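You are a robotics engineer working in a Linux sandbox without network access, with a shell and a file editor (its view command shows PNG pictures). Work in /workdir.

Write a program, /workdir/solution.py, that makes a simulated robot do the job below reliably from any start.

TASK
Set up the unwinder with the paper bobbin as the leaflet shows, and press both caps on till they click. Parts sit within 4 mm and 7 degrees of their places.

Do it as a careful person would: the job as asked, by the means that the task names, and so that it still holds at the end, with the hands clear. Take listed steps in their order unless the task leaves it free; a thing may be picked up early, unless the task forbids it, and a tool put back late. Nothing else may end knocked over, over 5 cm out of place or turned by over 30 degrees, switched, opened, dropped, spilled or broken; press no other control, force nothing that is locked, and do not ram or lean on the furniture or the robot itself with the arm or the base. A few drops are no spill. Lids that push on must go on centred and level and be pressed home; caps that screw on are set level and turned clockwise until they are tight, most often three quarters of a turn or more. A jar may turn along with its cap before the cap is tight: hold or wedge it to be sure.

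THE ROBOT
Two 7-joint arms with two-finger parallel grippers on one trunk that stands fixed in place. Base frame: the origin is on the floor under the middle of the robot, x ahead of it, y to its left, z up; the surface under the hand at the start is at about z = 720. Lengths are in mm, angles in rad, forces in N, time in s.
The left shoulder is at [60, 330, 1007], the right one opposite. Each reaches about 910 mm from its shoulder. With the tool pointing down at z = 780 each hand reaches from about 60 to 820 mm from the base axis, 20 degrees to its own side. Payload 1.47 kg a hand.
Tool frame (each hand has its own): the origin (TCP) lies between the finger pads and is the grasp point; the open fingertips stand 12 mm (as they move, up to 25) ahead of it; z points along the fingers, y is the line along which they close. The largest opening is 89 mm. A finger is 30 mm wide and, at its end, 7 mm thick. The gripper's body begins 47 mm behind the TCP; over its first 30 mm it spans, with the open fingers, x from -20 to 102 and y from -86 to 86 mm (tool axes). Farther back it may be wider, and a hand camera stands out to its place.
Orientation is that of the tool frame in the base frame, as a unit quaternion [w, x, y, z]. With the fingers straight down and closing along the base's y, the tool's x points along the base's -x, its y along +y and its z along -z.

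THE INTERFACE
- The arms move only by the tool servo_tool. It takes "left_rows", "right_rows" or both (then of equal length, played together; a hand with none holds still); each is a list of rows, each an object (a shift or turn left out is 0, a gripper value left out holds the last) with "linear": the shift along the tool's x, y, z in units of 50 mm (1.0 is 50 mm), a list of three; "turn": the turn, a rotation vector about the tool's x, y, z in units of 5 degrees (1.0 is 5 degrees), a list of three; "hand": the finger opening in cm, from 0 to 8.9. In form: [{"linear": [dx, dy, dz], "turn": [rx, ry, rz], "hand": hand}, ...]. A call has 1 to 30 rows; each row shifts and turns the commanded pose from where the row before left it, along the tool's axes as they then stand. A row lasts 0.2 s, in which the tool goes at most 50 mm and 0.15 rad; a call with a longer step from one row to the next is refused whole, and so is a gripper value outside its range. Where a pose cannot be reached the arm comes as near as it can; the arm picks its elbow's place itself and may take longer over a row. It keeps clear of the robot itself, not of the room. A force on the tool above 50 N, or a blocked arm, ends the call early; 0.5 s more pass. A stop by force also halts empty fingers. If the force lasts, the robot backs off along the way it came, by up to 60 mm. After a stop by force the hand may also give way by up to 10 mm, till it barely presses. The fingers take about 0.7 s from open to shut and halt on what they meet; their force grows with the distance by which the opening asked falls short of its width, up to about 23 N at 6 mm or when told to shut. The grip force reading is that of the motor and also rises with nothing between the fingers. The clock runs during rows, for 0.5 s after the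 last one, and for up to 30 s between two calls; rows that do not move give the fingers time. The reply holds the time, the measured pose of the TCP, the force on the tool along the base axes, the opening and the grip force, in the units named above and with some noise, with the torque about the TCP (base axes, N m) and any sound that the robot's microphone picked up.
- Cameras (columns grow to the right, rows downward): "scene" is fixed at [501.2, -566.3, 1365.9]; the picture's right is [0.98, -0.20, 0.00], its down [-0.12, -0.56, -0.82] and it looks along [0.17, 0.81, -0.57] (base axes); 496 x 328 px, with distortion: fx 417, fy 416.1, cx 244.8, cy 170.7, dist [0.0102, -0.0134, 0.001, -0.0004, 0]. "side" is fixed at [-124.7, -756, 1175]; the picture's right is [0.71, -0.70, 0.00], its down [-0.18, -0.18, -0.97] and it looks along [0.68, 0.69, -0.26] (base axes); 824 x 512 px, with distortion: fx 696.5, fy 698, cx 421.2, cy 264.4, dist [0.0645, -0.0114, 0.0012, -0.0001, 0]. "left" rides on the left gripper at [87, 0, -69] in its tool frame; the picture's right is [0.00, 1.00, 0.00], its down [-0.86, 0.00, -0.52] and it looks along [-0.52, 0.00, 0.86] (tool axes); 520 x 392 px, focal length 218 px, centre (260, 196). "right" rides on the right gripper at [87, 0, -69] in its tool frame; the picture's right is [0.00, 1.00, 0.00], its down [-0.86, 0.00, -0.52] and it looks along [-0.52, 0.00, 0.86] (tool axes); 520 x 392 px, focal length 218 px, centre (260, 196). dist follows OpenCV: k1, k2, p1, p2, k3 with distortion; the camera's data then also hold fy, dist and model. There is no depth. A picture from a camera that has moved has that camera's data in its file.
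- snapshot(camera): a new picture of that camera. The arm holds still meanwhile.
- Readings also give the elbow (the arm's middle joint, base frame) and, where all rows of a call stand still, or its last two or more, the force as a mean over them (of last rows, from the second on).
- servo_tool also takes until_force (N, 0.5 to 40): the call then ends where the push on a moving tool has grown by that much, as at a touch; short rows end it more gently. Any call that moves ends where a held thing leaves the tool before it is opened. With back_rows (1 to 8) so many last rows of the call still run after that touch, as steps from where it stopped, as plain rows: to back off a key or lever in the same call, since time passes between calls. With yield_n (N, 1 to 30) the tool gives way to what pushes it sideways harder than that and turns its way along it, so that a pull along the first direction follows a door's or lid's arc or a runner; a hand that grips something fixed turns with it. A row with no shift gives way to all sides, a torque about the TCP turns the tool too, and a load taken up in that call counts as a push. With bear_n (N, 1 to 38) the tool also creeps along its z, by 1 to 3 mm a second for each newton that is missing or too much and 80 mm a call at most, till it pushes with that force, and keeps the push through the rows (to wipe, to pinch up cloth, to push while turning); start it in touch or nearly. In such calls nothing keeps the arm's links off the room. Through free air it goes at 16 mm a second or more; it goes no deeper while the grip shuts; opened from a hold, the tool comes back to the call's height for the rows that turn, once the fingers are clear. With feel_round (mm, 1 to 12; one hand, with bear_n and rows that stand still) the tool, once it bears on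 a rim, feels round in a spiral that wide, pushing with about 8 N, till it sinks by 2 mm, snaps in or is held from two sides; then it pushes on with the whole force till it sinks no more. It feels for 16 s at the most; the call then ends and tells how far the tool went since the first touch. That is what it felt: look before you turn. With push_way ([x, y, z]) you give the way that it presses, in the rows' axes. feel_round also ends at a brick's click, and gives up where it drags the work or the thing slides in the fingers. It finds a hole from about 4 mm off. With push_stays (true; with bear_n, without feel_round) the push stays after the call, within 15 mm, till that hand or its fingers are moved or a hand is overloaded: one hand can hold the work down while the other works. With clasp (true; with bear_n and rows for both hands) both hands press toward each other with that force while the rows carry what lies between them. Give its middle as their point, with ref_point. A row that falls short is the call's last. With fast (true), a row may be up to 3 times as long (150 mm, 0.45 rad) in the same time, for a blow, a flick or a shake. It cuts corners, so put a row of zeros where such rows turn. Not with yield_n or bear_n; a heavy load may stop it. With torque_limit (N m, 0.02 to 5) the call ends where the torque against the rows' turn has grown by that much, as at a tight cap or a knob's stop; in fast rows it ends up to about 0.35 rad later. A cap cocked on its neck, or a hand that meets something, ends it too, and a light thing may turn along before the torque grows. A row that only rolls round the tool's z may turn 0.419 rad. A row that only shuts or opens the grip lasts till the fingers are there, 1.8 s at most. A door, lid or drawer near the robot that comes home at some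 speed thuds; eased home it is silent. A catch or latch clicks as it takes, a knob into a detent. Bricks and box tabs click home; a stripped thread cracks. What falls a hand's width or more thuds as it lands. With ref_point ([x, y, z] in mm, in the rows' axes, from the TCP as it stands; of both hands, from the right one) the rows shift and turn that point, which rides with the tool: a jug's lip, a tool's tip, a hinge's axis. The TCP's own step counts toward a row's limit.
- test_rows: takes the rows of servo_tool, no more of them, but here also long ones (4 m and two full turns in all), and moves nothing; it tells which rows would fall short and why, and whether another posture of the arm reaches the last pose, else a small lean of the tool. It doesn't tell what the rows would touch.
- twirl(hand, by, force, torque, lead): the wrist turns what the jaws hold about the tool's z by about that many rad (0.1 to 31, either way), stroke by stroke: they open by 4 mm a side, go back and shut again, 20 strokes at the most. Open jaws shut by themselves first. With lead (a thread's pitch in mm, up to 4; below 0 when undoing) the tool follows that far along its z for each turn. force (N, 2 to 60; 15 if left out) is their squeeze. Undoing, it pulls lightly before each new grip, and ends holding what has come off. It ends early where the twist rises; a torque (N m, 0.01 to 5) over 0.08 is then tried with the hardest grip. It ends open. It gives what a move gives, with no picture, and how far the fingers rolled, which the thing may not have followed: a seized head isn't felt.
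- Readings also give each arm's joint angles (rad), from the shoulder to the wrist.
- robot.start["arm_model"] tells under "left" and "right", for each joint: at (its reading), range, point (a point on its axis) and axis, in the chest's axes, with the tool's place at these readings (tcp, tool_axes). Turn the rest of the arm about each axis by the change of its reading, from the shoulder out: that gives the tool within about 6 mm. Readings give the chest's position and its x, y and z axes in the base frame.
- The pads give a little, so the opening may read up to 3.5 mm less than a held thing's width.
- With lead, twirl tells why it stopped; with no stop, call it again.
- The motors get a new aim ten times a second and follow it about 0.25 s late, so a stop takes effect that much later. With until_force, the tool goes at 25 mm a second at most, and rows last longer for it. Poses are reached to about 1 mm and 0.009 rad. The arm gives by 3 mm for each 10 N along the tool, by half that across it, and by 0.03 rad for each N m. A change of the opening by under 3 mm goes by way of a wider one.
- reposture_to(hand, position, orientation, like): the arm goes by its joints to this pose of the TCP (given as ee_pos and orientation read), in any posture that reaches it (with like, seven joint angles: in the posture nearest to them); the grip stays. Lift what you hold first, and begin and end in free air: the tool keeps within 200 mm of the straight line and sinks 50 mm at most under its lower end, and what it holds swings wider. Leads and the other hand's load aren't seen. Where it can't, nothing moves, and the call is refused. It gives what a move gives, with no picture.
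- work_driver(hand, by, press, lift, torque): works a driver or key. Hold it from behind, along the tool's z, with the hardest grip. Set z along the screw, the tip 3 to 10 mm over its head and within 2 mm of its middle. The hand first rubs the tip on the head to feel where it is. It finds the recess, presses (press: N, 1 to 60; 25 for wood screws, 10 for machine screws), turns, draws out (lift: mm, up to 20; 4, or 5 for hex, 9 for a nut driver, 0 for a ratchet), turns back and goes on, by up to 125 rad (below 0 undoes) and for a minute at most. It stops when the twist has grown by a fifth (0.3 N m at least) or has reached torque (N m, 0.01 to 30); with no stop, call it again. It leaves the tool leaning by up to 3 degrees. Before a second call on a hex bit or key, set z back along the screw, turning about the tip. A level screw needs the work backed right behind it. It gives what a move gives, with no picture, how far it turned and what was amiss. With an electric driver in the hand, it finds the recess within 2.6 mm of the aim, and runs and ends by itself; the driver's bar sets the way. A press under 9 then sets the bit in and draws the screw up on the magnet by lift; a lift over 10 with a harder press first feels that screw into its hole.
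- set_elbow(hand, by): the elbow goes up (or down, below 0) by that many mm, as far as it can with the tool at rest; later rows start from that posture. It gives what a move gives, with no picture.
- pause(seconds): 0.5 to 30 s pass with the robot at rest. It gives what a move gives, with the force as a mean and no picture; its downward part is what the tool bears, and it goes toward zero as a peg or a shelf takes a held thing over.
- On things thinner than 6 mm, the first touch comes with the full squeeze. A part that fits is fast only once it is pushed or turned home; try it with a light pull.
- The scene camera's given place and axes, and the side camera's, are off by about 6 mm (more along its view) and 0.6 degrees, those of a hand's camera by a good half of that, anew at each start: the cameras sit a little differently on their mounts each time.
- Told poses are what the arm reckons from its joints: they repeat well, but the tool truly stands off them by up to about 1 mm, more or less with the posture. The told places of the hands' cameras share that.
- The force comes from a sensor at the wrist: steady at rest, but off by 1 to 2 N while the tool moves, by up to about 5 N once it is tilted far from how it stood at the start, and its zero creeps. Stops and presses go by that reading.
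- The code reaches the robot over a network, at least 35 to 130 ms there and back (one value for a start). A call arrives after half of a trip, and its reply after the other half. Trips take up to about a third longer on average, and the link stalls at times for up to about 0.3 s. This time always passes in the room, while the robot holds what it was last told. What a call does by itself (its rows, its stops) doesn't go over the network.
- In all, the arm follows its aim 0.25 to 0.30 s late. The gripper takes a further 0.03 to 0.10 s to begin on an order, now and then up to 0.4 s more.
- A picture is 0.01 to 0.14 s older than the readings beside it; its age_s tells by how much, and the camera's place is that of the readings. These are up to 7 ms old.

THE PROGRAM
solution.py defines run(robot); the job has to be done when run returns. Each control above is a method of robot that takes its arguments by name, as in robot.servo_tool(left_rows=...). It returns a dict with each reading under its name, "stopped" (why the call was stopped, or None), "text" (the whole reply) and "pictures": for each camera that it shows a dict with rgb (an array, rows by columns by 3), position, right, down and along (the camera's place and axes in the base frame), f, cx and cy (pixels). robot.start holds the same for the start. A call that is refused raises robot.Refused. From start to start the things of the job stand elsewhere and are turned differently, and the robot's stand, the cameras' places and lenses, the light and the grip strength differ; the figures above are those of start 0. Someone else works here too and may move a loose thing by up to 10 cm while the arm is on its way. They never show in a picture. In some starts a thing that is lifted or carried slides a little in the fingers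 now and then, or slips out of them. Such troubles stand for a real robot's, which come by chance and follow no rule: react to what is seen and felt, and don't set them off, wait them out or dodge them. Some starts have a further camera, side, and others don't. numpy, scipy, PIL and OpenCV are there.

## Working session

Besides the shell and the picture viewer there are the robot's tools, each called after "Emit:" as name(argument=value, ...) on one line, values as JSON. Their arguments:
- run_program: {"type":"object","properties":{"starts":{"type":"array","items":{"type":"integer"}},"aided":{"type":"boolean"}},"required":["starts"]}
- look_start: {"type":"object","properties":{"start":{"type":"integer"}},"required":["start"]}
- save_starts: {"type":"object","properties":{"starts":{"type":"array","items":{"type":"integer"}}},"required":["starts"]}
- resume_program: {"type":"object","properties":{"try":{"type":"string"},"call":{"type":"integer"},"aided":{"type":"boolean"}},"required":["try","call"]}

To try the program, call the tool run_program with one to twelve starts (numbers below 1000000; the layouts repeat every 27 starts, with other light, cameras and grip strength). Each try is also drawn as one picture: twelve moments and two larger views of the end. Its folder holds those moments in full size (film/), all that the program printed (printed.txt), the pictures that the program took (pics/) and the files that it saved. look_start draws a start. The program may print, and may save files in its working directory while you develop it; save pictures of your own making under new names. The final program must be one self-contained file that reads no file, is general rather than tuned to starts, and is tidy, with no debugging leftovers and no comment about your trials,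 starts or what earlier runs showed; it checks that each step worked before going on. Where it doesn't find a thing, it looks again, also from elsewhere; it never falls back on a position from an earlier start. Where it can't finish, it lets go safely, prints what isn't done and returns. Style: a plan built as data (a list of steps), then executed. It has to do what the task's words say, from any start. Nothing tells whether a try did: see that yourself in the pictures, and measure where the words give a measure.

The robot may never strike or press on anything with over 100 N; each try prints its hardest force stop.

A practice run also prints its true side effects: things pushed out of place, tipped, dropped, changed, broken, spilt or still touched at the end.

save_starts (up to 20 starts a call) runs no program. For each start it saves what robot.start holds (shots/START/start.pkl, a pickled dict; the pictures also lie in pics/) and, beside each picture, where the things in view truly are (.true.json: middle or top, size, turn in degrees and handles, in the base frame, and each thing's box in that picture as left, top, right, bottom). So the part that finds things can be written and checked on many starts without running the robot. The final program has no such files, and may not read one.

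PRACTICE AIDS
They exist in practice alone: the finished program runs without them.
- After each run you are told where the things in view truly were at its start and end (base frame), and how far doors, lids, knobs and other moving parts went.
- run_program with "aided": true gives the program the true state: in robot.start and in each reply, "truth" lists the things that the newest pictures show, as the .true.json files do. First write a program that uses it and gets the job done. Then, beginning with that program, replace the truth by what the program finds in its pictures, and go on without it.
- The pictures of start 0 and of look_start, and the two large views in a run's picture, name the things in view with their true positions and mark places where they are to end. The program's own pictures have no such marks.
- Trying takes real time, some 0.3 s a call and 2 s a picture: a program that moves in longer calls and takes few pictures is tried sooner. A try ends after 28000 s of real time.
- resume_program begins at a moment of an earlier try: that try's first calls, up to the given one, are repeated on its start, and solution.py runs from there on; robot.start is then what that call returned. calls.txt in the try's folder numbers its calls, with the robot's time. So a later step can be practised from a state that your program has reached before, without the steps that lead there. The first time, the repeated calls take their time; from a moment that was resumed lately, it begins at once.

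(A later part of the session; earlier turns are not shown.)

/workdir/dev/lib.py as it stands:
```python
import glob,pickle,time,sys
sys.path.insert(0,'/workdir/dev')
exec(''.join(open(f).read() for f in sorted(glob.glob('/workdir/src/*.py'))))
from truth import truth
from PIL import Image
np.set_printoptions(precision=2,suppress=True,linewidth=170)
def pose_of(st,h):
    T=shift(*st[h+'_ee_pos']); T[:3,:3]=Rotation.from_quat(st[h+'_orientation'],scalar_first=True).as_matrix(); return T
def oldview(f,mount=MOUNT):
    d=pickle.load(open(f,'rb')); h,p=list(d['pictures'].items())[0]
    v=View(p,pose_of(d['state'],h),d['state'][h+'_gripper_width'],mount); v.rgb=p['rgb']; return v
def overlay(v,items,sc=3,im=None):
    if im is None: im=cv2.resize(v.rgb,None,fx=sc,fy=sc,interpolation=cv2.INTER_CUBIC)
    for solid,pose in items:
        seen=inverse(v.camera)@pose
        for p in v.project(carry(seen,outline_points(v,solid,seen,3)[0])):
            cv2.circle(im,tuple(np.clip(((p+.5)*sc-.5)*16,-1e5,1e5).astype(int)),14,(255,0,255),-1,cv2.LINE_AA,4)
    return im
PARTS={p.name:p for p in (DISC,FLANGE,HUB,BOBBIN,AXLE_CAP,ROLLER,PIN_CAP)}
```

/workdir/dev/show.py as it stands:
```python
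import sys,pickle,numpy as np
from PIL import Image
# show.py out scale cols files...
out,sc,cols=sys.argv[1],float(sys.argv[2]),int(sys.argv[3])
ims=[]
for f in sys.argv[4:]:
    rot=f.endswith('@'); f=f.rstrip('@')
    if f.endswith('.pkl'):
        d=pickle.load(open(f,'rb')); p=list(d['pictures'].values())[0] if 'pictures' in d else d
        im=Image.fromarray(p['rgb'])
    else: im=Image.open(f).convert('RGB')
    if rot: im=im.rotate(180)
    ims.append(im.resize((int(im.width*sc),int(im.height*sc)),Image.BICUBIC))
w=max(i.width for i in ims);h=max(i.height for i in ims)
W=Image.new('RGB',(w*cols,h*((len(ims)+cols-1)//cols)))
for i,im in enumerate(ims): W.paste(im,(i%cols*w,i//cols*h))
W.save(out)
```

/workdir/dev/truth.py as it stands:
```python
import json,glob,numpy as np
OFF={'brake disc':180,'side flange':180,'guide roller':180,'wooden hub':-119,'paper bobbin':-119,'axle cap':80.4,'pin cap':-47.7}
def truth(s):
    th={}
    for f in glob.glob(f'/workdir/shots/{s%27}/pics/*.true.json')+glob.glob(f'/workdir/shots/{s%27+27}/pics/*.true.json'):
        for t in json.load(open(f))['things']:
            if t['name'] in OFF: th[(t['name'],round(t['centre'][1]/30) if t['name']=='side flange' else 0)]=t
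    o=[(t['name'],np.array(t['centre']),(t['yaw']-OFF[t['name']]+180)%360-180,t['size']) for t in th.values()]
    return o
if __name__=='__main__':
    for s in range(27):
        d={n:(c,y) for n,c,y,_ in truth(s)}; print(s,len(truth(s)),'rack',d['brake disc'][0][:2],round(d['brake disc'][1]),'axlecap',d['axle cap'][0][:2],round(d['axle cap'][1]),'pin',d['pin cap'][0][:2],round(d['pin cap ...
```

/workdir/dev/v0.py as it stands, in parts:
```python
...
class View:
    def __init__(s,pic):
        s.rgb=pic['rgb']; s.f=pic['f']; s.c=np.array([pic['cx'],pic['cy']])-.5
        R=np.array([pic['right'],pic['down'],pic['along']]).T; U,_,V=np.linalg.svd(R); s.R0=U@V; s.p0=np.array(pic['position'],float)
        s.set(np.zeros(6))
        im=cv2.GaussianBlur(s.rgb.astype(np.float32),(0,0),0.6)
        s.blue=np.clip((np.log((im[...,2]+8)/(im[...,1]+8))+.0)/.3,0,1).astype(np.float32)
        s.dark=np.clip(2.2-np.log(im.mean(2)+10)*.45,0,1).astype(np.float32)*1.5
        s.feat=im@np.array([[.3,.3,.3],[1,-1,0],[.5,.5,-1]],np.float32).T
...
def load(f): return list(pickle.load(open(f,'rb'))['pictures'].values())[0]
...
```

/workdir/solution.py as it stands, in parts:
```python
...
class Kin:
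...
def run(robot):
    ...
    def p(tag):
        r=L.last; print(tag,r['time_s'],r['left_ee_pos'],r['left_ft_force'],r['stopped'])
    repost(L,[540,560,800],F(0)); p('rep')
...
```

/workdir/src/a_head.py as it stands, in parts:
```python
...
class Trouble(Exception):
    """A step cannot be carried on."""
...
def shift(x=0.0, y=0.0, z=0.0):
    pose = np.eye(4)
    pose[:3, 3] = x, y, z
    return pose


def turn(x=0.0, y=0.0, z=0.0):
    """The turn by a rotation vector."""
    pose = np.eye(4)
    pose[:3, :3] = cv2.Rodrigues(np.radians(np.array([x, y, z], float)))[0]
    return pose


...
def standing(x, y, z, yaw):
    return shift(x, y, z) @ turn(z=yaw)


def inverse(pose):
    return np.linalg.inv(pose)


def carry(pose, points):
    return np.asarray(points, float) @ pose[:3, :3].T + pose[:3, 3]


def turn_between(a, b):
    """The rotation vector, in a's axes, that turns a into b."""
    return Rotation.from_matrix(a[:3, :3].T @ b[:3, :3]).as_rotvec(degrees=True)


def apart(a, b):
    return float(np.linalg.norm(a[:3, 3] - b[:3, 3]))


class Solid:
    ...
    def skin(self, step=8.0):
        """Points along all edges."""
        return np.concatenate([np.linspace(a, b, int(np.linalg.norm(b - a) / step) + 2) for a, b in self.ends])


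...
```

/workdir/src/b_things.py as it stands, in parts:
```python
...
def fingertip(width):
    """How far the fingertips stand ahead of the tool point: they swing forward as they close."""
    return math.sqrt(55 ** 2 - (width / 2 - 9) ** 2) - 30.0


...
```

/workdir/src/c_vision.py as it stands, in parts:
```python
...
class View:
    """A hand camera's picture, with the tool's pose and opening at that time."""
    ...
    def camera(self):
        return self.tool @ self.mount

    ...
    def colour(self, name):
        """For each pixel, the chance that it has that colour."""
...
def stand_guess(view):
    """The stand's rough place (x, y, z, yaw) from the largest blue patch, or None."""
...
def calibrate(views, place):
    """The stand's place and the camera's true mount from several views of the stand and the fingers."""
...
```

View /workdir/runs/008_start9/film.png

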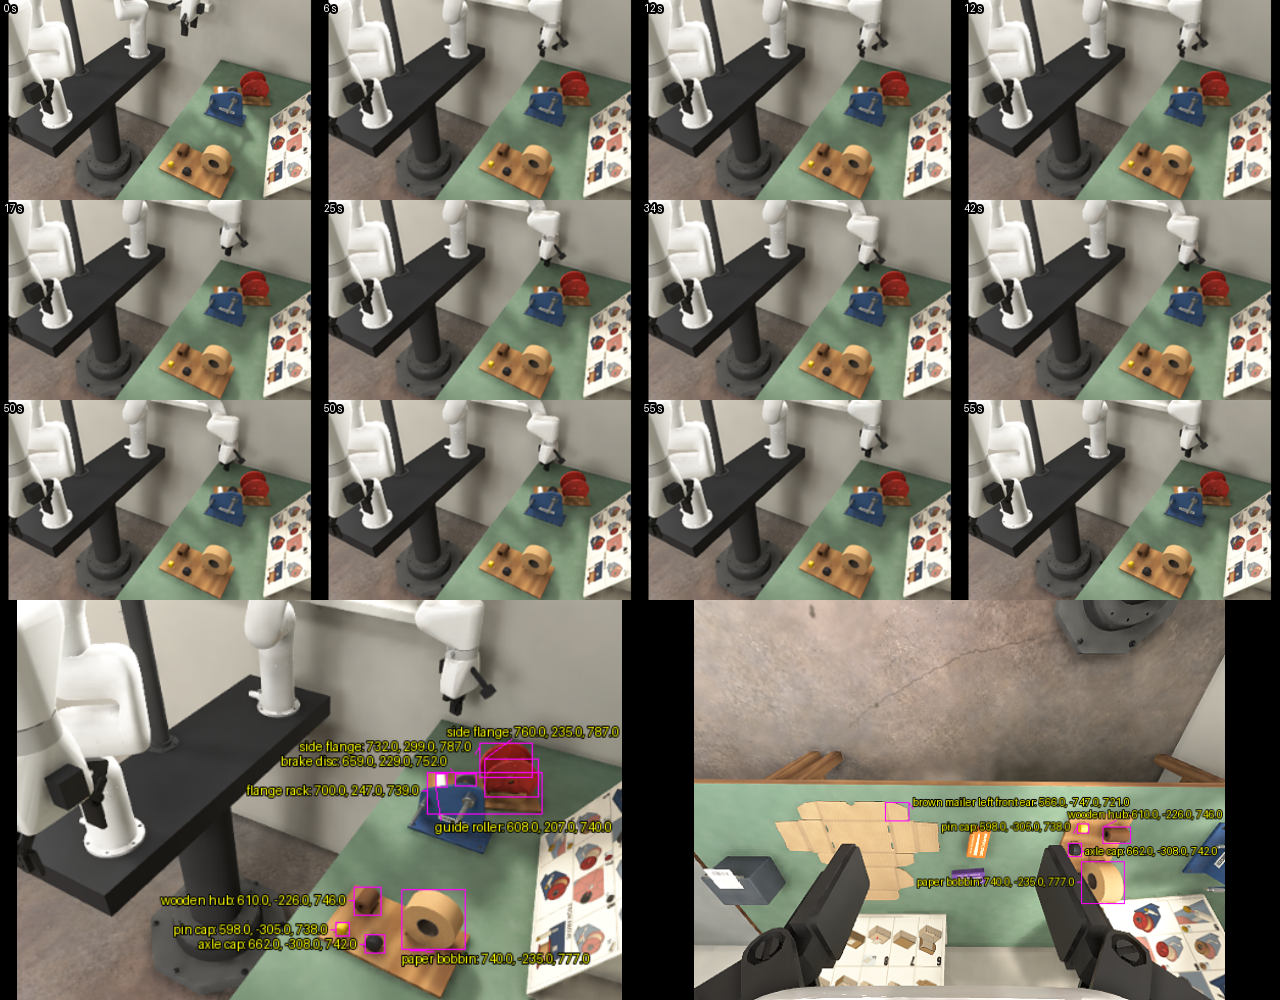

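```bash
cd /workdir; python3 dev/show.py m1.png 0.55 7 $(for s in $(seq 0 26); do echo shots/$s/pics/000_scene.png; done); ls shots/9/pics
```

```text
000_left.json
000_left.png
000_left.true.json
000_right.json
000_right.png
000_right.true.json
000_scene.json
000_scene.png
000_scene.true.json
000_side.json
000_side.png
000_side.true.json
```

View /workdir/m1.png

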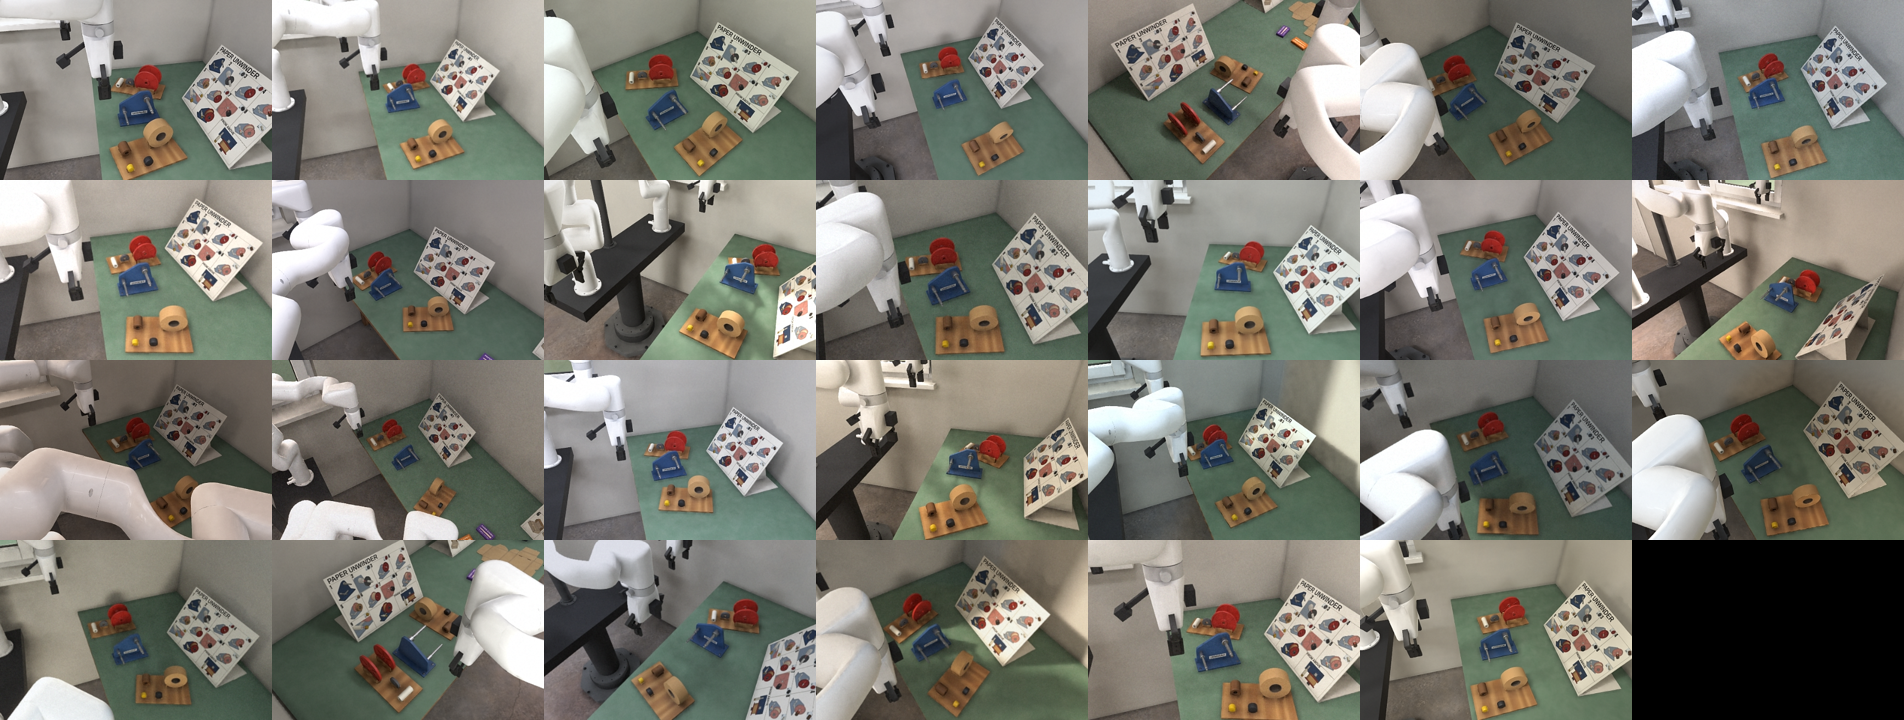

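```bash
cd /workdir; cat > dev/top.py <<'E'
from lib import *
ims=[]
for s in range(27):
    d=pickle.load(open(f'/workdir/shots/{s}/start.pkl','rb')); p=d['pictures']['scene']
    xs=np.arange(1150,400,-3.); ys=np.arange(850,-550,-3.)
    P=np.stack(np.broadcast_arrays(xs[:,None],ys[None,:],720.),-1)-p['position']
    u=P@p['right']/(P@p['along'])*p['f']+p['cx']; v=P@p['down']/(P@p['along'])*p['f']+p['cy']
    im=cv2.remap(p['rgb'],u.astype(np.float32),v.astype(np.float32),cv2.INTER_LINEAR)
    f=np.log(im.astype(float)+6); g=(f[...,0]-f[...,1]<-.04)&(f[...,2]-f[...,1]<0.0)
    rows=(xs>560)&(xs<950); ends=[ys[np.argmax(cv2.erode(g[i].astype(np.uint8)[None],np.ones((1,3),np.uint8))[0])] for i in np.where(rows)[0]]
    T=np.eye(4); T[:3,:3]=np.c_[p['right'],p['down'],p['along']]; T[:3,3]=p['position']
    V=View(p,T@inverse(MOUNT),89); V.free[:]=1
    cv2.putText(im,str(s),(5,20),0,.7,(255,0,0),2)
    for y in (600,400,200,0): im[:8,int((850-y)/3)]=255
    ims.append(im)
    t={n:c for n,c,y,_ in truth(s)}
    blue=V.colour('blue'); 
    import builtins
    big=dict(p); big['rgb']=cv2.resize(p['rgb'],None,fx=2,fy=2); big['f']*=2; big['cx']*=2; big['cy']*=2
    V=View(big,T@inverse(MOUNT),89); V.free[:]=1
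    st=stand_guess(V)
    print(s,'wall',np.percentile(ends,[50,75,90]),'stand',st,'rackmax',max(c[1] for n,c,y,_ in truth(s)),'L',d['left_ee_pos'],'R',d['right_ee_pos'])
ims+= [ims[0]*0]
Image.fromarray(np.vstack([np.hstack(ims[i:i+4]) for i in range(0,28,4)])).save('/workdir/m1.png')
E
python3 dev/top.py
```

```text
0 wall [619. 622. 622.] stand [703.11 147.63 720.     1.  ] rackmax 450.0 L [418.8, 367.1, 1050.7] R [528.2, -26.1, 1031.4]
1 wall [616. 619. 622.] stand [692.95 140.2  720.     0.  ] rackmax 409.0 L [414.9, 204.3, 1087.4] R [492.9, -84.2, 1055.1]
2 wall [589. 589. 589.] stand [704.77 109.86 720.     0.  ] rackmax 408.0 L [367.5, 281.4, 1100.3] R [376.7, -107.7, 1102.0]
3 wall [559. 559. 559.] stand [701.47  64.56 720.    -1.  ] rackmax 347.0 L [429.4, 173.2, 1066.7] R [358.1, -158.7, 1099.5]
4 wall [691. 694. 694.] stand [703.9 212.7 720.   -1. ] rackmax 433.0 L [373.5, 274.1, 1096.8] R [463.0, -13.5, 1118.5]
5 wall [514. 514. 514.] stand [692.34  46.26 720.     0.  ] rackmax 295.0 L [432.6, 163.9, 1038.1] R [432.2, -165.5, 1065.4]
6 wall [520. 523. 526.] stand [709.61  41.45 720.     0.  ] rackmax 273.0 L [350.6, 173.7, 1114.3] R [415.7, -204.5, 1030.8]
7 wall [610. 610. 610.] stand [715.38 117.16 720.     1.  ] rackmax 348.0 L [396.2, 239.2, 1071.3] R [448.3, -115.3, 1031.1]
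8 wall [565. 568. 568.] stand [712.21  90.99 720.     2.  ] rackmax 315.0 L [395.0, 241.3, 1076.1] R [367.4, -135.2, 1105.8]
9 wall [556.  556.  556.3] stand [704.88  70.22 720.     0.  ] rackmax 299.0 L [416.7, 200.8, 1027.1] R [353.5, -602.4, 1088.8]
10 wall [529. 529. 532.] stand [706.21  53.16 720.     0.  ] rackmax 287.0 L [413.7, 206.8, 1057.5] R [435.8, -157.2, 1042.9]
11 wall [697. 700. 703.] stand [702.07 210.97 720.     0.  ] rackmax 496.0 L [361.2, 289.5, 1096.6] R [461.1, -43.9, 1112.8]
12 wall [556. 556. 556.] stand [704.86  66.67 720.    -1.  ] rackmax 348.0 L [359.4, 155.0, 1113.6] R [427.6, -176.8, 1044.9]
13 wall [580. 580. 583.] stand [701.93 107.36 720.    -1.  ] rackmax 319.0 L [258.2, 547.1, 1101.9] R [451.0, -103.0, 1016.2]
14 wall [739. 742. 742.] stand [711.37 260.79 720.     1.  ] rackmax 508.0 L [431.0, 351.8, 1027.2] R [421.2, -502.9, 1050.2]
15 wall [562. 565. 565.] stand [687.6   92.69 720.     1.  ] rackmax 408.0 L [415.8, 203.9, 1083.1] R [380.6, -570.2, 1096.2]
16 wall [565. 568. 571.] stand [699.42  73.31 720.     1.  ] rackmax 326.0 L [347.6, 180.0, 1116.6] R [449.5, -111.1, 1020.0]
17 wall [628. 631. 634.] stand [701.18 150.55 720.     1.  ] rackmax 389.0 L [411.6, 299.2, 1121.9] R [448.2, -115.7, 1020.2]
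18 wall [850. 850. 850.] stand [699.07 103.32 720.     1.  ] rackmax 290.0 L [430.0, 171.7, 1066.8] R [426.0, -180.0, 1018.6]
19 wall [682. 685. 685.] stand [709.68 199.55 720.     0.  ] rackmax 498.0 L [410.4, 359.8, 1051.7] R [456.3, -77.8, 1037.3]
20 wall [670. 673. 673.] stand [708.08 197.7  720.     0.  ] rackmax 470.0 L [383.2, 372.2, 1092.8] R [387.9, -54.0, 1074.1]
21 wall [511. 514. 517.] stand [699.44  43.4  720.    -1.  ] rackmax 360.0 L [387.9, 252.4, 1093.1] R [381.4, -569.3, 1080.3]
22 wall [631. 685. 685.] stand [699.43 205.27 720.     0.  ] rackmax 396.0 L [452.6, 283.8, 1033.4] R [383.3, -78.9, 1060.1]
23 wall [701.5 703.  703. ] stand [717.41 213.21 720.    -1.  ] rackmax 477.0 L [439.2, 304.3, 1038.0] R [557.9, -31.5, 1018.8]
24 wall [538. 538. 538.] stand [692.86  61.95 720.     1.  ] rackmax 308.0 L [362.7, 146.7, 1079.8] R [436.3, -154.8, 1060.8]
25 wall [670. 673. 673.] stand [718.87 190.43 720.    -2.  ] rackmax 513.0 L [327.6, 327.0, 1125.2] R [511.2, -32.0, 1051.7]
26 wall [553. 553. 553.] stand [697.83  86.44 720.     0.  ] rackmax 359.0 L [338.2, 197.2, 1124.5] R [384.9, -74.8, 1093.0]
```

View /workdir/m1.png

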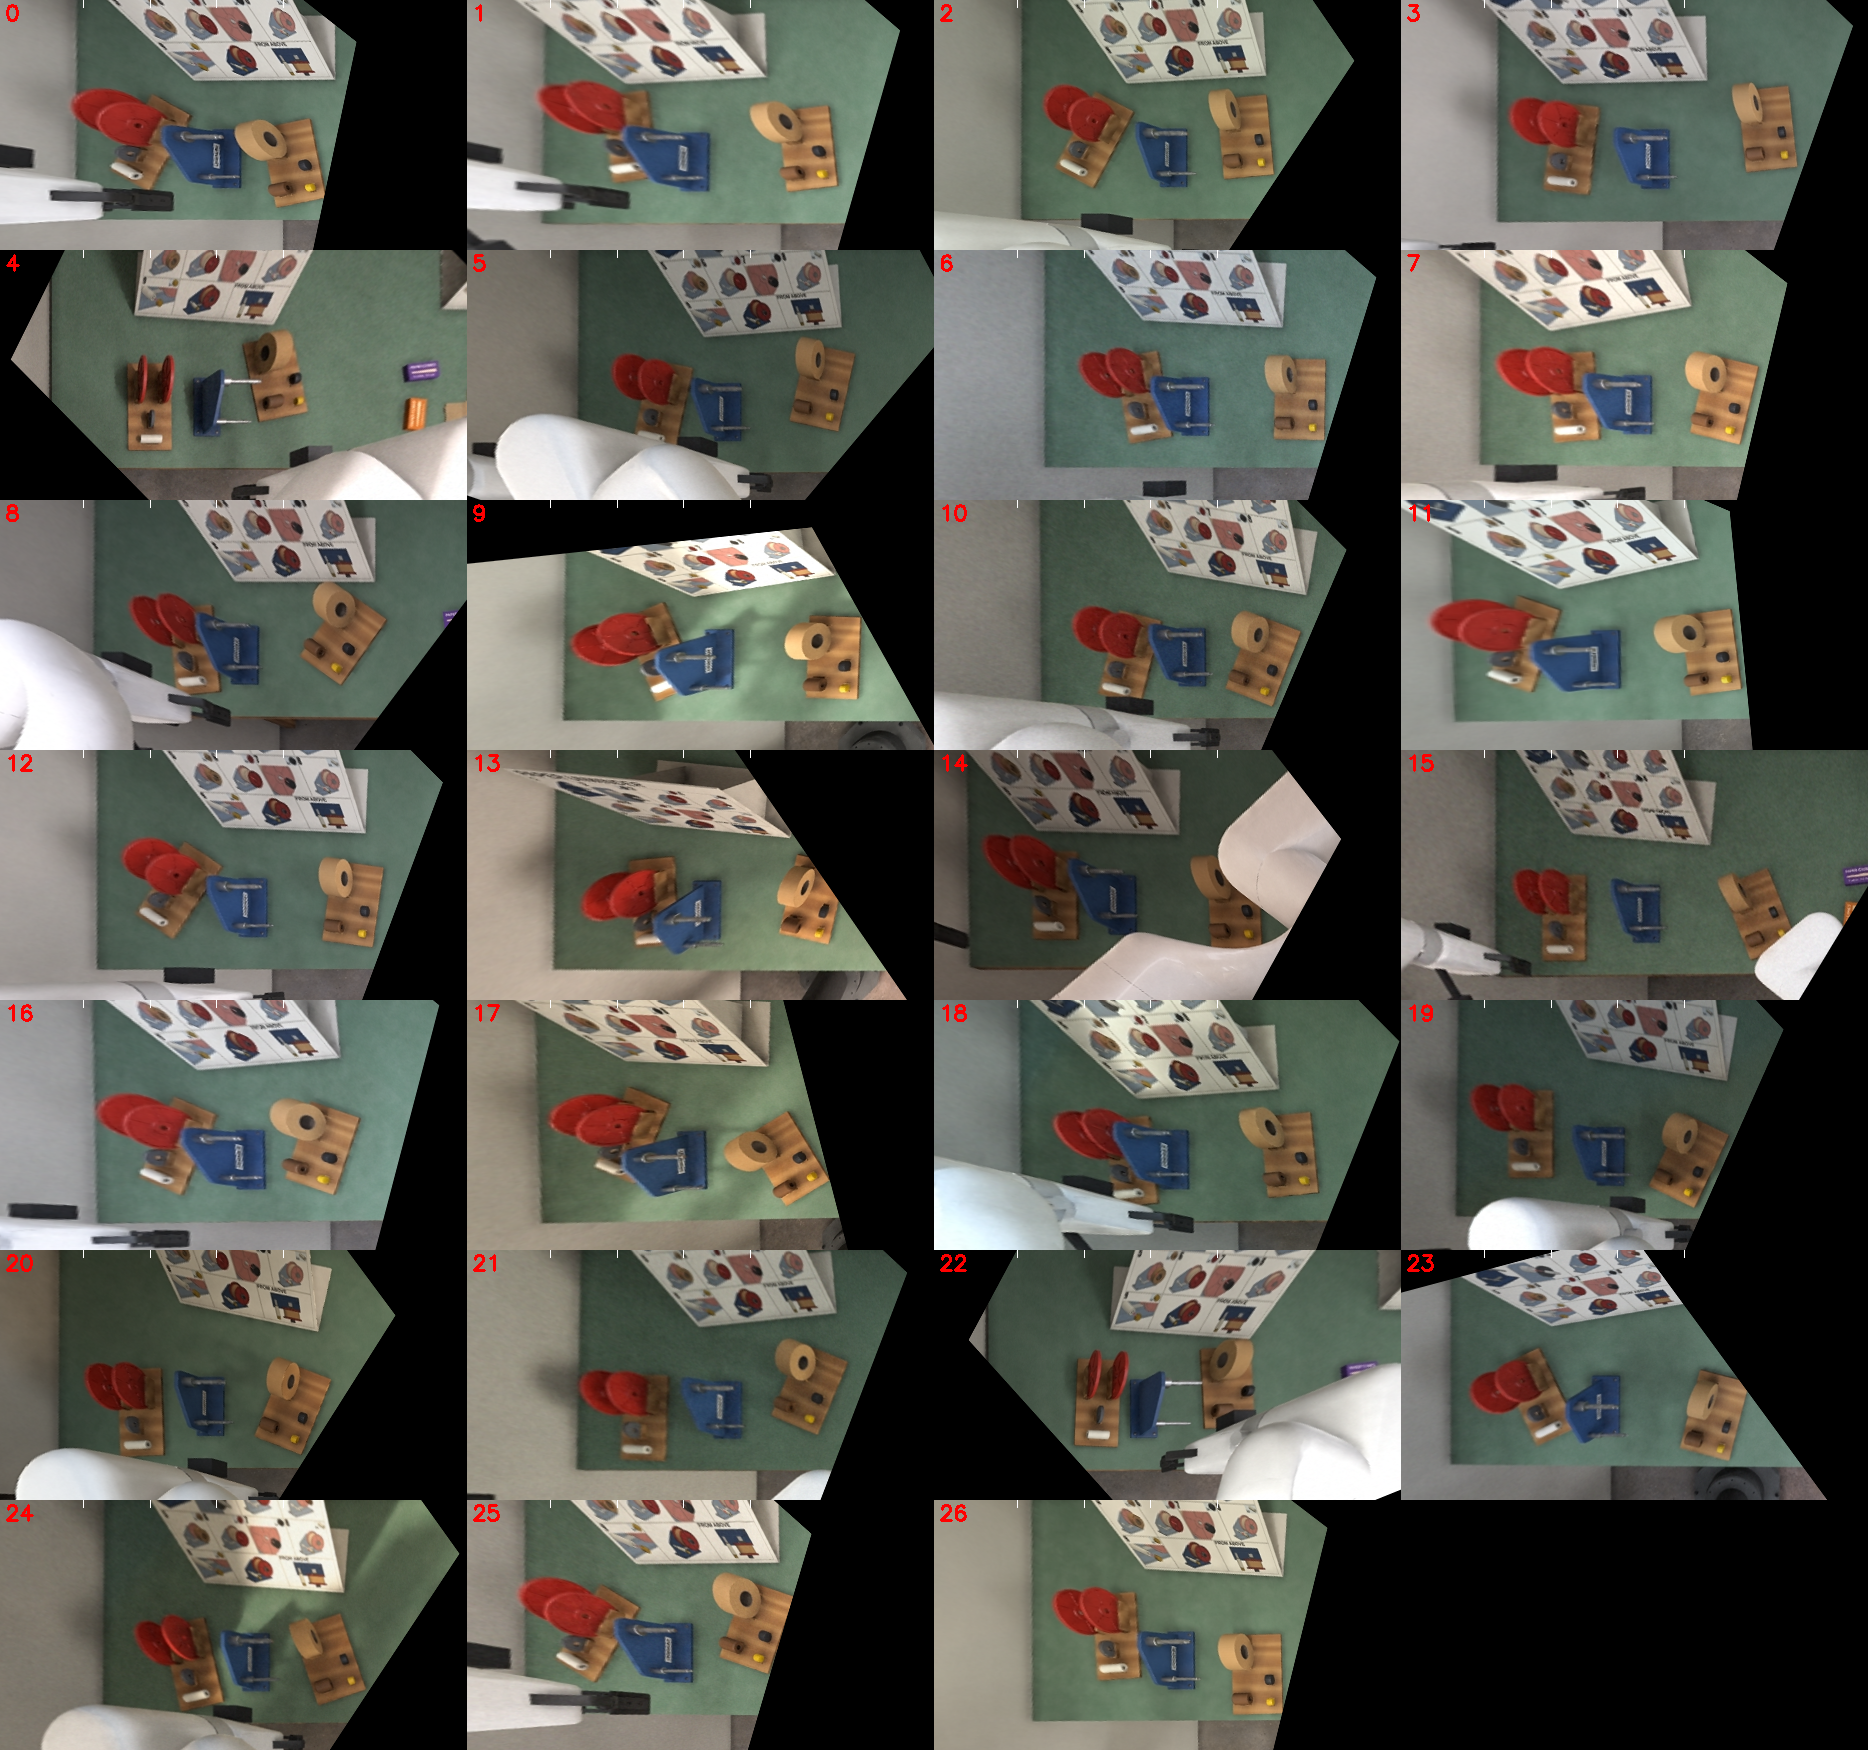

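```bash
cd /workdir; cat > dev/gap.py <<'E'
from lib import *
import json
out={}
for s in range(27):
    est=[]
    for ss in (s,s+27):
        try: d=pickle.load(open(f'/workdir/shots/{ss}/start.pkl','rb'))
        except: continue
        for h in ('left','right'):
            v=View(d['pictures'][h],pose_of(d,h),d[h+'_gripper_width'])
            g=stand_guess(v)
            if g is not None:
                p,m,sh=calibrate([v],g)
                if sh>.6: est.append(np.r_[p,sh])
    est=np.array(est); st=np.median(est,0) if len(est) else None
    if st is None: print(s,'none'); continue
    out[s]=st[:4].tolist()
    S=standing(705,st[1],720,0); gaps={}
    for n,c,y,_ in truth(s):
        pts=carry(inverse(S)@standing(*c,y),PARTS[n].solid.skin(3))
        k=np.hypot(pts[:,0],pts[:,2]-105)<62
        if n in('paper bobbin','wooden hub') and k.any(): gaps[n]=round(-84.8-pts[k,1].max(),1)
    print(s,len(est),st,est[:,1].std().round(1),gaps)
json.dump(out,open('/workdir/dev/stands.json','w'))
E
python3 dev/gap.py; python3 dev/show.py m1.png 1 3 shots/13/pics/000_{scene,left}.png shots/0/pics/000_right.png
```

```text
0 4 [706.49 156.07 719.93   0.02   0.92] 1.3 {'paper bobbin': np.float64(24.9)}
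1 3 [707.17 154.1  719.96   0.08   0.93] 2.3 {'paper bobbin': np.float64(175.4)}
2 4 [707.8  105.8  719.95  -0.1    0.95] 0.6 {'paper bobbin': np.float64(58.6)}
3 4 [704.75  57.25 719.93   0.11   0.94] 0.9 {}
4 4 [706.63 205.56 719.88  -0.28   0.9 ] 1.7 {}
5 4 [706.11  57.54 719.89  -0.03   0.95] 2.4 {}
6 4 [706.1   57.26 719.89  -0.03   0.93] 2.1 {'paper bobbin': np.float64(161.5)}
7 4 [708.03 107.23 719.93  -0.03   0.94] 2.1 {'paper bobbin': np.float64(105.8)}
8 4 [707.45 107.89 719.94  -0.01   0.94] 1.7 {'wooden hub': np.float64(106.5), 'paper bobbin': np.float64(170.1)}
9 4 [708.06  55.34 719.95  -0.32   0.91] 1.5 {'paper bobbin': np.float64(182.7)}
10 4 [707.71  56.01 719.93   0.09   0.92] 1.2 {'paper bobbin': np.float64(65.2)}
11 4 [707.33 207.13 719.9    0.05   0.94] 1.5 {'paper bobbin': np.float64(150.5)}
12 4 [707.91  57.09 719.91   0.09   0.93] 2.3 {'paper bobbin': np.float64(143.5)}
13 2 [707.14 107.5  719.97  -0.47   0.87] 0.1 {'paper bobbin': np.float64(167.1)}
14 1 [708.14 256.52 720.01   0.13   0.95] 0.0 {'paper bobbin': np.float64(176.6)}
15 2 [706.43 106.12 719.89  -0.01   0.95] 1.5 {'paper bobbin': np.float64(152.8)}
16 2 [705.99  55.09 719.83  -0.16   0.93] 0.0 {'paper bobbin': np.float64(63.6)}
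17 2 [706.46 157.97 719.96   0.18   0.9 ] 1.7 {'paper bobbin': np.float64(85.3)}
18 2 [705.52 108.75 719.83   0.08   0.88] 1.5 {'paper bobbin': np.float64(182.2)}
19 2 [707.44 205.22 719.76  -0.03   0.91] 1.0 {'paper bobbin': np.float64(85.5)}
20 2 [706.17 205.81 719.93  -0.3    0.93] 2.0 {'paper bobbin': np.float64(97.0)}
21 2 [708.62  54.47 719.95  -0.17   0.94] 4.1 {'paper bobbin': np.float64(129.6)}
22 1 [707.09 203.93 720.04  -0.17   0.94] 0.0 {'paper bobbin': np.float64(92.6)}
23 2 [705.02 205.87 719.65   0.11   0.92] 0.7 {'paper bobbin': np.float64(171.7)}
24 2 [705.86  57.04 719.87   0.11   0.91] 0.6 {'paper bobbin': np.float64(37.5)}
25 2 [706.1  207.36 719.95   0.25   0.91] 2.4 {'wooden hub': np.float64(53.7)}
26 2 [705.6  106.74 719.87   0.07   0.92] 0.1 {'paper bobbin': np.float64(74.3)}
```

View /workdir/m1.png

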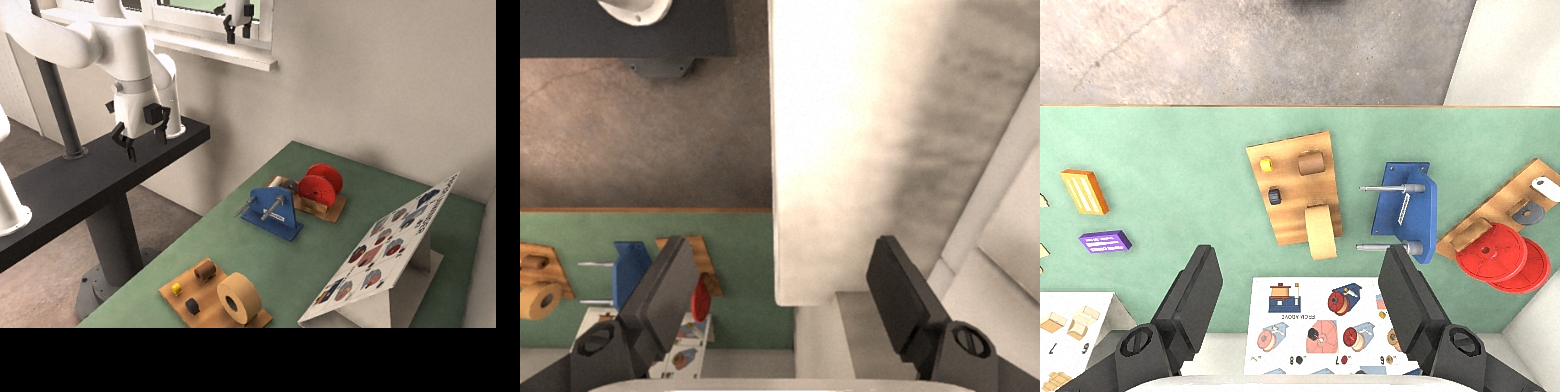

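```bash
cd /workdir; cat > src/d_arm.py <<'E'


# ---------------------------------------------------------------- the arms

DOWN = turn(x=180)


def facing(tilt, yaw=0.0):
    """The tool's turn with the camera on the far side and the fingers tilted away from the robot."""
    return turn(z=yaw) @ turn(y=-tilt) @ DOWN


def looking(target, distance, tool_turn):
    """The tool's pose with which the camera looks at a point from that far."""
    return shift(*np.subtract(target, carry(tool_turn @ MOUNT, (0, 0, distance)))) @ tool_turn


def raised(pose, z):
    return shift(z=max(0.0, z - pose[2, 3])) @ pose


class Linkage:
    """An arm's joints, as the robot describes them."""

    def __init__(self, start, side):
        model = start["arm_model"][side]
        chest, tool = shift(*start["chest position"]), shift(*model["tcp"])
        chest[:3, :3] = Rotation.from_matrix(np.transpose(start["chest axes"])).as_matrix()
        tool[:3, :3] = Rotation.from_matrix(np.transpose(model["tool_axes"])).as_matrix()
        self.at, self.limits, self.tool = np.array(model["at"]), np.array(model["range"]), chest @ tool
        self.points = carry(chest, model["point"])
        self.axes = np.array(model["axis"]) @ chest[:3, :3].T

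    def forward(self, joints):
        """The tool's pose and how it changes with each joint."""
        pose, points, axes = np.eye(4), [], []
        for point, axis, angle in zip(self.points, self.axes, np.degrees(joints - self.at)):
            points.append(carry(pose, point))
            axes.append(pose[:3, :3] @ axis)
            pose = pose @ shift(*point) @ turn(*axis * angle) @ shift(*-point)
        tool = pose @ self.tool
        return tool, np.c_[np.cross(axes, tool[:3, 3] - points) / 300, axes].T

    def solve(self, pose):
        """Joint angles for a pose, with the elbow up, and the arm's play there: 0 if it is out of reach."""
        x, y, _ = pose[:3, 3] - self.points[0]
        joints = np.array([math.atan2(y, x) * self.axes[0, 2], 0.6, 0, 1.4, 0, 1.0, 0])
        low, high = self.limits.T
        for count in range(60):
            tool, slopes = self.forward(joints)
            miss = np.r_[(pose - tool)[:3, 3] / 300, tool[:3, :3] @ np.radians(turn_between(tool, pose))]
            undo = slopes.T @ np.linalg.inv(slopes @ slopes.T + (1e-4 + 0.02 * miss @ miss) * np.eye(6))
            change = undo @ miss - (np.eye(7) - undo @ slopes)[:, 2] * joints[2] * (count < 40)
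            joints = np.clip(joints + change / max(1, np.abs(change).max() / 0.4), low, high)
            if np.abs(change).max() < 1e-3:
                break
        if np.linalg.norm(miss) > 0.005:
            return joints, 0.0
        stretch = np.linalg.svd(slopes, compute_uv=False)[-1]
        return joints, float(min(stretch / 0.2, (joints - low).min() / 0.4, (high - joints).min() / 0.4))


class Arm:
    """One arm with its gripper and camera. aim is the pose that it was last told to take."""

    def __init__(self, robot, side):
        self.robot, self.side = robot, side
        self.linkage = Linkage(robot.start, side)
        self.mount, self.table_colour = MOUNT, None
        self.stand = None
        self.read(robot.start)
        self.aim = self.pose

    def read(self, reply):
        w, x, y, z = reply[f"{self.side}_orientation"]
        self.pose = shift(*reply[f"{self.side}_ee_pos"])
        self.pose[:3, :3] = Rotation.from_quat([x, y, z, w]).as_matrix()
        self.force = np.array(reply[f"{self.side}_ft_force"])
        self.width = reply[f"{self.side}_gripper_width"]
        self.joints = np.array(reply[f"{self.side}_joint angles"])
        self.stopped, self.text = reply["stopped"], reply["text"]
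        log_reply(self, reply)  #dbg

    def line(self, poses, step):
        """Poses at most a step apart on straight lines from the aim through the given ones."""
        path = [self.aim]
        for goal in poses:
            start, spin = path[-1], turn_between(path[-1], goal)
            count = max(1, math.ceil(apart(start, goal) / step), math.ceil(np.linalg.norm(spin) / 7))
            path += [shift(*(goal - start)[:3, 3] * share) @ start @ turn(*spin * share)
                     for share in np.arange(1, count + 1) / count]
        return path[1:]

    def play(self, path, opening=None, **options):
        """Takes one row to each pose. Tells whether the arm got through without a stop."""
        for first in range(0, len(path), 30):
            poses = [self.aim] + path[first:first + 30]
            rows = [{"linear": ((inverse(a) @ b)[:3, 3] / 50).tolist(), "turn": (turn_between(a, b) / 5).tolist()}
                    for a, b in zip(poses, poses[1:])]
            if opening is not None and first == 0:
                rows[0]["hand"] = min(opening, OPEN) / 10
            self.read(self.robot.servo_tool(**{f"{self.side}_rows": rows}, **options))
            self.aim = poses[-1]
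            if self.stopped:
                way = (poses[-1] - poses[0])[:3, 3]
                if "row's line" in self.stopped and way.any():
                    self.aim = shift(*way * ((self.pose - self.aim)[:3, 3] @ way) / (way @ way)) @ self.aim
                else:
                    self.aim = self.pose
                return False
        return True

    def arrived(self, pose):
        return apart(self.pose, pose) < 3 and np.linalg.norm(turn_between(self.pose, pose)) < 2

    def move(self, *poses, step=35.0, opening=None):
        """Goes through free air on straight lines and comes to rest."""
        if not self.play(self.line(poses, step) + [poses[-1]] * 2, opening):
            raise Trouble(f"the {self.side} arm was stopped: {self.stopped}")
        if not self.arrived(poses[-1]):
            note('not arrived', self.pose[:3, 3] - poses[-1][:3, 3], turn_between(self.pose, poses[-1]), self.text[-300:])  #dbg
            self.aim = self.pose

    def swing(self, pose):
        """Goes by the joints to a pose high in free air, and takes the elbow-up posture there."""
        x, y, z, w = Rotation.from_matrix(pose[:3, :3]).as_quat().tolist()
        try:
            self.read(self.robot.reposture_to(hand=self.side, position=pose[:3, 3].tolist(), orientation=[w, x, y, z],
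                                              like=self.linkage.solve(pose)[0].tolist()))
        except self.robot.Refused as refusal:
            note('refused', refusal)  #dbg
            return self.move(pose)
        self.aim = self.pose if self.stopped else pose
        if self.stopped:
            raise Trouble(f"the {self.side} arm was stopped: {self.stopped}")

    def feel(self, pose, force, step=1.0):
        """Creeps toward a pose. Tells whether it met that much force on the way."""
        return not self.play(self.line([pose], step) + [pose], until_force=force)

    def rest(self):
        self.play([self.aim] * 3)

    def grip(self, opening):
        self.play([self.aim], opening)

    def look(self):
        picture = self.robot.snapshot(camera=self.side)
        log_view(self, picture)  #dbg
        view = View(picture["pictures"][self.side], self.pose, self.width, self.mount, self.table_colour)
        self.table_colour = view.table_colour
        return view
E
cat > dev/reach.py <<'E'
from lib import *
import json
stands=json.load(open('/workdir/dev/stands.json'))
d=pickle.load(open('/workdir/shots/0/start.pkl','rb'))
K={h:Linkage(d,h) for h in ('left','right')}
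SIDE=turn(z=-90)@DOWN
def tool(face,tip,w,t,along=0): return turn(y=-t)@shift(0,along,tip+fingertip(w))@(DOWN if face else SIDE)
t0=time.time()
for y in (56,156,256):
  for h in K:
    for nm,x,z,yy,face,tip,w in (('disc',0,105,-100,1,15,9),('disc',0,105,0,1,15,9),('flange',0,105,-100,1,51,9),('hub',0,105,-130,0,-5,35),('hub',0,105,-40,0,-5,35),('roller',-92,62,-120,0,-4,24)):
        print(y,h,nm,yy,np.array([K[h].solve(shift(707+x,y+yy,720+z)@tool(face,tip,w,t))[1] for t in range(0,91,10)]))
print(time.time()-t0)
for s in (4,25,3,0,9):
  for n,c,y,_ in truth(s):
    p=PARTS[n]; face=p in(DISC,FLANGE,BOBBIN)
    h='left' if p in (DISC,FLANGE,ROLLER) else 'right'
    print(s,n,h,np.array([K[h].solve(standing(*c,y)@tool(face,20 if face else -4,p.length if face else 2*p.radius,t))[1] for t in (0,5,10,15,20,30,40,50,60)]))
E
cat > dev/dbg.py <<'E'
import pickle, time
np.set_printoptions(precision=1, suppress=True, linewidth=200)
_LOG = {'n': 0, 'f': None, 't': 0, 'truth': None}
def note(*a):
    if _LOG['f'] is None: _LOG['f'] = open('log.txt', 'w')
    print('%6.1f' % _LOG['t'], *[round(float(x), 2) if isinstance(x, (float, np.floating)) else x for x in a], file=_LOG['f'], flush=True)
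def log_reply(arm, reply):
    _LOG['t'] = reply['time_s']
    extra = [l for l in reply['text'].split('\n') if not l.startswith(('left', 'right', 'chest', 'time_s', 'stops so far', 'stopped', 'truth'))]
    note('   .', arm.side[0], arm.pose[:3, 3], 'F', arm.force, 'w', arm.width, 'j', arm.joints, (reply['stopped'] or '')[:90], ' | '.join(extra)[:200])
def log_view(arm, reply):
    _LOG['n'] += 1
    p = reply['pictures'][arm.side]
    _LOG['truth'] = reply.get('truth')
    pickle.dump({'pic': {k: p[k] for k in ('rgb', 'f', 'cx', 'cy')}, 'tool': arm.pose, 'width': arm.width, 'mount': arm.mount, 'stand': arm.stand,
                 'side': arm.side, 'truth': reply.get('truth'), 'tc': arm.table_colour}, open('v%03d.pkl' % _LOG['n'], 'wb'))
    note('   view', _LOG['n'])
E
python3 - <<'E'
s=open('/workdir/dev/lib.py').read()
s=s.replace("from truth import truth","def note(*a): pass\nfrom truth import truth")
s+='''
def view(run,n):
    d=pickle.load(open(glob.glob(f'/workdir/runs/{run}*')[0]+'/v%03d.pkl'%n,'rb'))
    v=View(d['pic'],d['tool'],d['width'],d['mount'],d['tc']); v.rgb=d['pic']['rgb']; v.d=d; return v
'''
open('/workdir/dev/lib.py','w').write(s)
E
python3 dev/reach.py
```

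```text
56 left disc -100 [0.   0.66 1.28 1.54 1.36 1.24 1.22 0.59 0.69 1.1 ]
56 left disc 0 [0.66 1.31 1.66 1.48 1.04 0.74 0.97 1.42 1.22 0.75]
56 left flange -100 [0.   0.63 1.32 1.59 1.39 1.28 1.19 0.4  0.56 0.91]
56 left hub -130 [0.   0.   1.04 1.4  1.39 1.28 1.38 1.63 1.91 1.96]
56 left hub -40 [0.11 1.13 1.52 1.54 1.17 1.07 1.31 1.68 1.74 1.56]
56 left roller -120 [1.12 1.49 1.68 1.47 1.28 1.36 1.62 1.94 2.22 2.16]
56 right disc -100 [0.54 1.26 1.63 1.51 1.08 0.93 0.93 1.38 1.25 0.79]
56 right disc 0 [0.   0.48 1.21 1.51 1.39 1.27 1.4  0.91 0.71 0.99]
56 right flange -100 [0.27 1.25 1.65 1.53 1.1  0.97 0.99 1.45 1.1  0.61]
56 right hub -130 [0.85 1.38 1.68 1.43 0.07 0.28 1.   1.45 1.26 0.81]
56 right hub -40 [0.   0.92 1.39 1.28 0.2  1.56 0.69 1.04 1.26 1.11]
56 right roller -120 [1.65 1.87 1.53 0.3  0.82 0.88 1.35 1.31 0.78 0.33]
156 left disc -100 [0.66 1.31 1.66 1.48 1.04 0.74 0.97 1.42 1.22 0.75]
156 left disc 0 [1.15 1.58 1.8  1.24 0.71 0.71 1.3  1.56 0.95 0.46]
156 left flange -100 [0.47 1.29 1.68 1.5  1.06 0.79 1.02 1.49 1.07 0.57]
156 left hub -130 [0.39 1.18 1.55 1.53 1.13 1.05 1.3  1.68 1.68 1.52]
156 left hub -40 [1.05 1.5  1.75 1.34 0.83 0.87 1.26 1.37 1.16 1.07]
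156 left roller -120 [1.57 1.81 1.61 1.12 0.99 1.22 1.6  1.92 1.8  1.76]
156 right disc -100 [0.   0.48 1.21 1.51 1.39 1.27 1.4  0.91 0.71 0.99]
156 right disc 0 [0.   0.   0.   0.82 1.22 1.34 1.42 1.57 1.59 1.29]
156 right flange -100 [0.   0.45 1.25 1.57 1.42 1.31 1.37 0.83 0.78 0.95]
156 right hub -130 [0.   0.84 1.35 1.27 0.21 0.37 0.66 0.98 1.19 1.13]
156 right hub -40 [0.   0.   0.52 1.14 0.43 0.   0.   0.   0.   0.  ]
156 right roller -120 [1.29 1.61 1.35 0.35 0.   1.21 1.01 1.32 1.11 0.7 ]
256 left disc -100 [1.15 1.58 1.8  1.24 0.71 0.71 1.3  1.56 0.95 0.46]
256 left disc 0 [1.33 1.7  1.76 1.1  0.7  1.03 1.52 1.39 0.76 0.25]
256 left flange -100 [1.06 1.56 1.83 1.23 0.72 0.65 1.28 1.43 0.78 0.25]
256 left hub -130 [1.09 1.52 1.77 1.31 0.8  0.86 1.26 1.3  1.1  1.02]
256 left hub -40 [1.31 1.67 1.79 1.16 0.52 0.98 1.46 0.65 0.54 0.5 ]
256 left roller -120 [1.79 1.94 1.33 0.77 0.77 1.16 1.44 1.27 1.23 1.25]
256 right disc -100 [0.   0.   0.   0.82 1.22 1.34 1.42 1.57 1.59 1.29]
256 right disc 0 [0.   0.   0.   0.   0.   0.   0.28 0.57 0.56 0.07]
256 right flange -100 [0.   0.   0.   0.99 1.35 1.44 1.52 1.69 1.48 1.19]
256 right hub -130 [0.   0.   0.22 1.05 0.46 0.   0.   0.   0.   0.  ]
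256 right hub -40 [0.   0.   0.   0.   0.   0.18 0.   0.   0.   0.  ]
256 right roller -120 [0.   1.03 1.21 0.47 0.   0.   0.53 0.62 0.5  0.  ]
2.7542741298675537
4 brake disc left [1.85 1.96 1.85 1.5  1.17 0.78 1.06 1.53 1.31]
4 side flange left [1.15 1.4  1.6  1.76 1.81 1.17 0.72 1.13 1.59]
4 wooden hub right [0.   0.84 1.16 1.39 1.56 1.37 1.49 0.57 1.14]
4 paper bobbin right [0.   0.   0.   0.   0.   0.53 1.16 0.89 0.5 ]
4 side flange left [1.21 1.45 1.64 1.8  1.81 1.2  0.96 1.29 1.69]
4 guide roller left [2.06 1.83 1.49 1.17 0.9  0.82 1.31 1.51 0.98]
4 axle cap right [0.   0.   0.66 1.06 1.33 1.53 1.47 0.81 1.29]
4 pin cap right [0.97 1.26 1.47 1.65 1.75 1.26 0.55 1.18 1.57]
25 brake disc left [1.4  1.54 1.66 1.73 1.73 1.55 1.49 1.63 1.43]
25 side flange left [0.   0.   0.64 0.98 1.2  1.47 1.5  1.52 1.65]
25 wooden hub right [0.   0.13 0.7  0.96 0.8  0.12 0.   0.   0.  ]
25 paper bobbin right [0.   0.   0.   0.   0.   0.   0.84 1.11 1.24]
25 side flange left [0.77 1.08 1.3  1.48 1.6  1.57 1.4  1.44 1.58]
25 guide roller left [1.6  1.37 1.06 0.69 0.24 0.   0.   0.   1.1 ]
25 axle cap right [0.38 0.84 1.1  1.29 1.09 0.26 0.   0.   0.42]
25 pin cap right [1.22 1.39 1.32 1.02 0.64 0.   0.   0.   0.79]
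3 brake disc left [1.71 1.85 1.96 1.68 1.35 0.98 1.04 1.49 1.49]
3 side flange left [0.73 1.12 1.38 1.59 1.75 1.36 1.11 1.08 1.52]
3 wooden hub right [1.54 1.7  1.84 1.9  1.6  1.09 1.25 1.56 1.73]
3 paper bobbin right [0.   0.   0.55 1.04 1.34 1.76 1.36 1.29 1.53]
3 side flange left [0.86 1.2  1.45 1.64 1.81 1.38 1.08 1.27 1.64]
3 guide roller left [1.97 2.01 1.67 1.35 1.07 0.78 1.27 1.67 1.17]
3 axle cap right [1.03 1.3  1.51 1.69 1.83 1.31 1.27 1.44 1.75]
3 pin cap right [1.61 1.76 1.89 1.82 1.53 0.72 1.24 1.58 1.64]
0 brake disc left [1.54 1.68 1.78 1.81 1.67 1.32 1.27 1.27 0.9 ]
0 side flange left [0.   0.62 1.   1.25 1.43 1.56 1.39 1.37 1.59]
0 wooden hub right [1.66 1.8  1.89 1.75 1.43 1.33 0.57 1.18 1.6 ]
0 paper bobbin right [0.   0.56 1.02 1.31 1.52 1.49 0.86 0.51 1.18]
0 side flange left [0.93 1.21 1.42 1.59 1.69 1.46 1.18 1.23 0.98]
0 guide roller left [1.8  1.7  1.39 0.98 0.45 0.   1.64 0.95 1.23]
0 axle cap right [1.46 1.64 1.78 1.87 1.63 1.34 0.89 1.38 1.75]
0 pin cap right [1.83 1.94 1.87 1.55 1.22 0.72 1.05 1.5  1.44]
9 brake disc left [1.69 1.81 1.89 1.78 1.53 1.14 1.14 0.9  1.29]
9 side flange left [1.17 1.4  1.58 1.71 1.75 1.31 1.02 0.66 1.12]
9 wooden hub right [1.93 2.02 1.74 1.41 1.08 0.49 1.1  1.54 1.31]
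9 paper bobbin right [1.03 1.31 1.53 1.71 1.81 1.23 0.81 1.15 1.59]
9 side flange left [0.68 1.05 1.29 1.48 1.62 1.52 1.25 1.28 0.77]
9 guide roller left [1.92 1.98 1.81 1.54 1.28 1.05 1.19 1.51 1.87]
9 axle cap right [1.74 1.87 1.98 1.68 1.4  0.88 1.26 1.62 1.5 ]
9 pin cap right [2.01 1.93 1.59 1.28 1.05 0.94 1.34 1.64 1.06]
```

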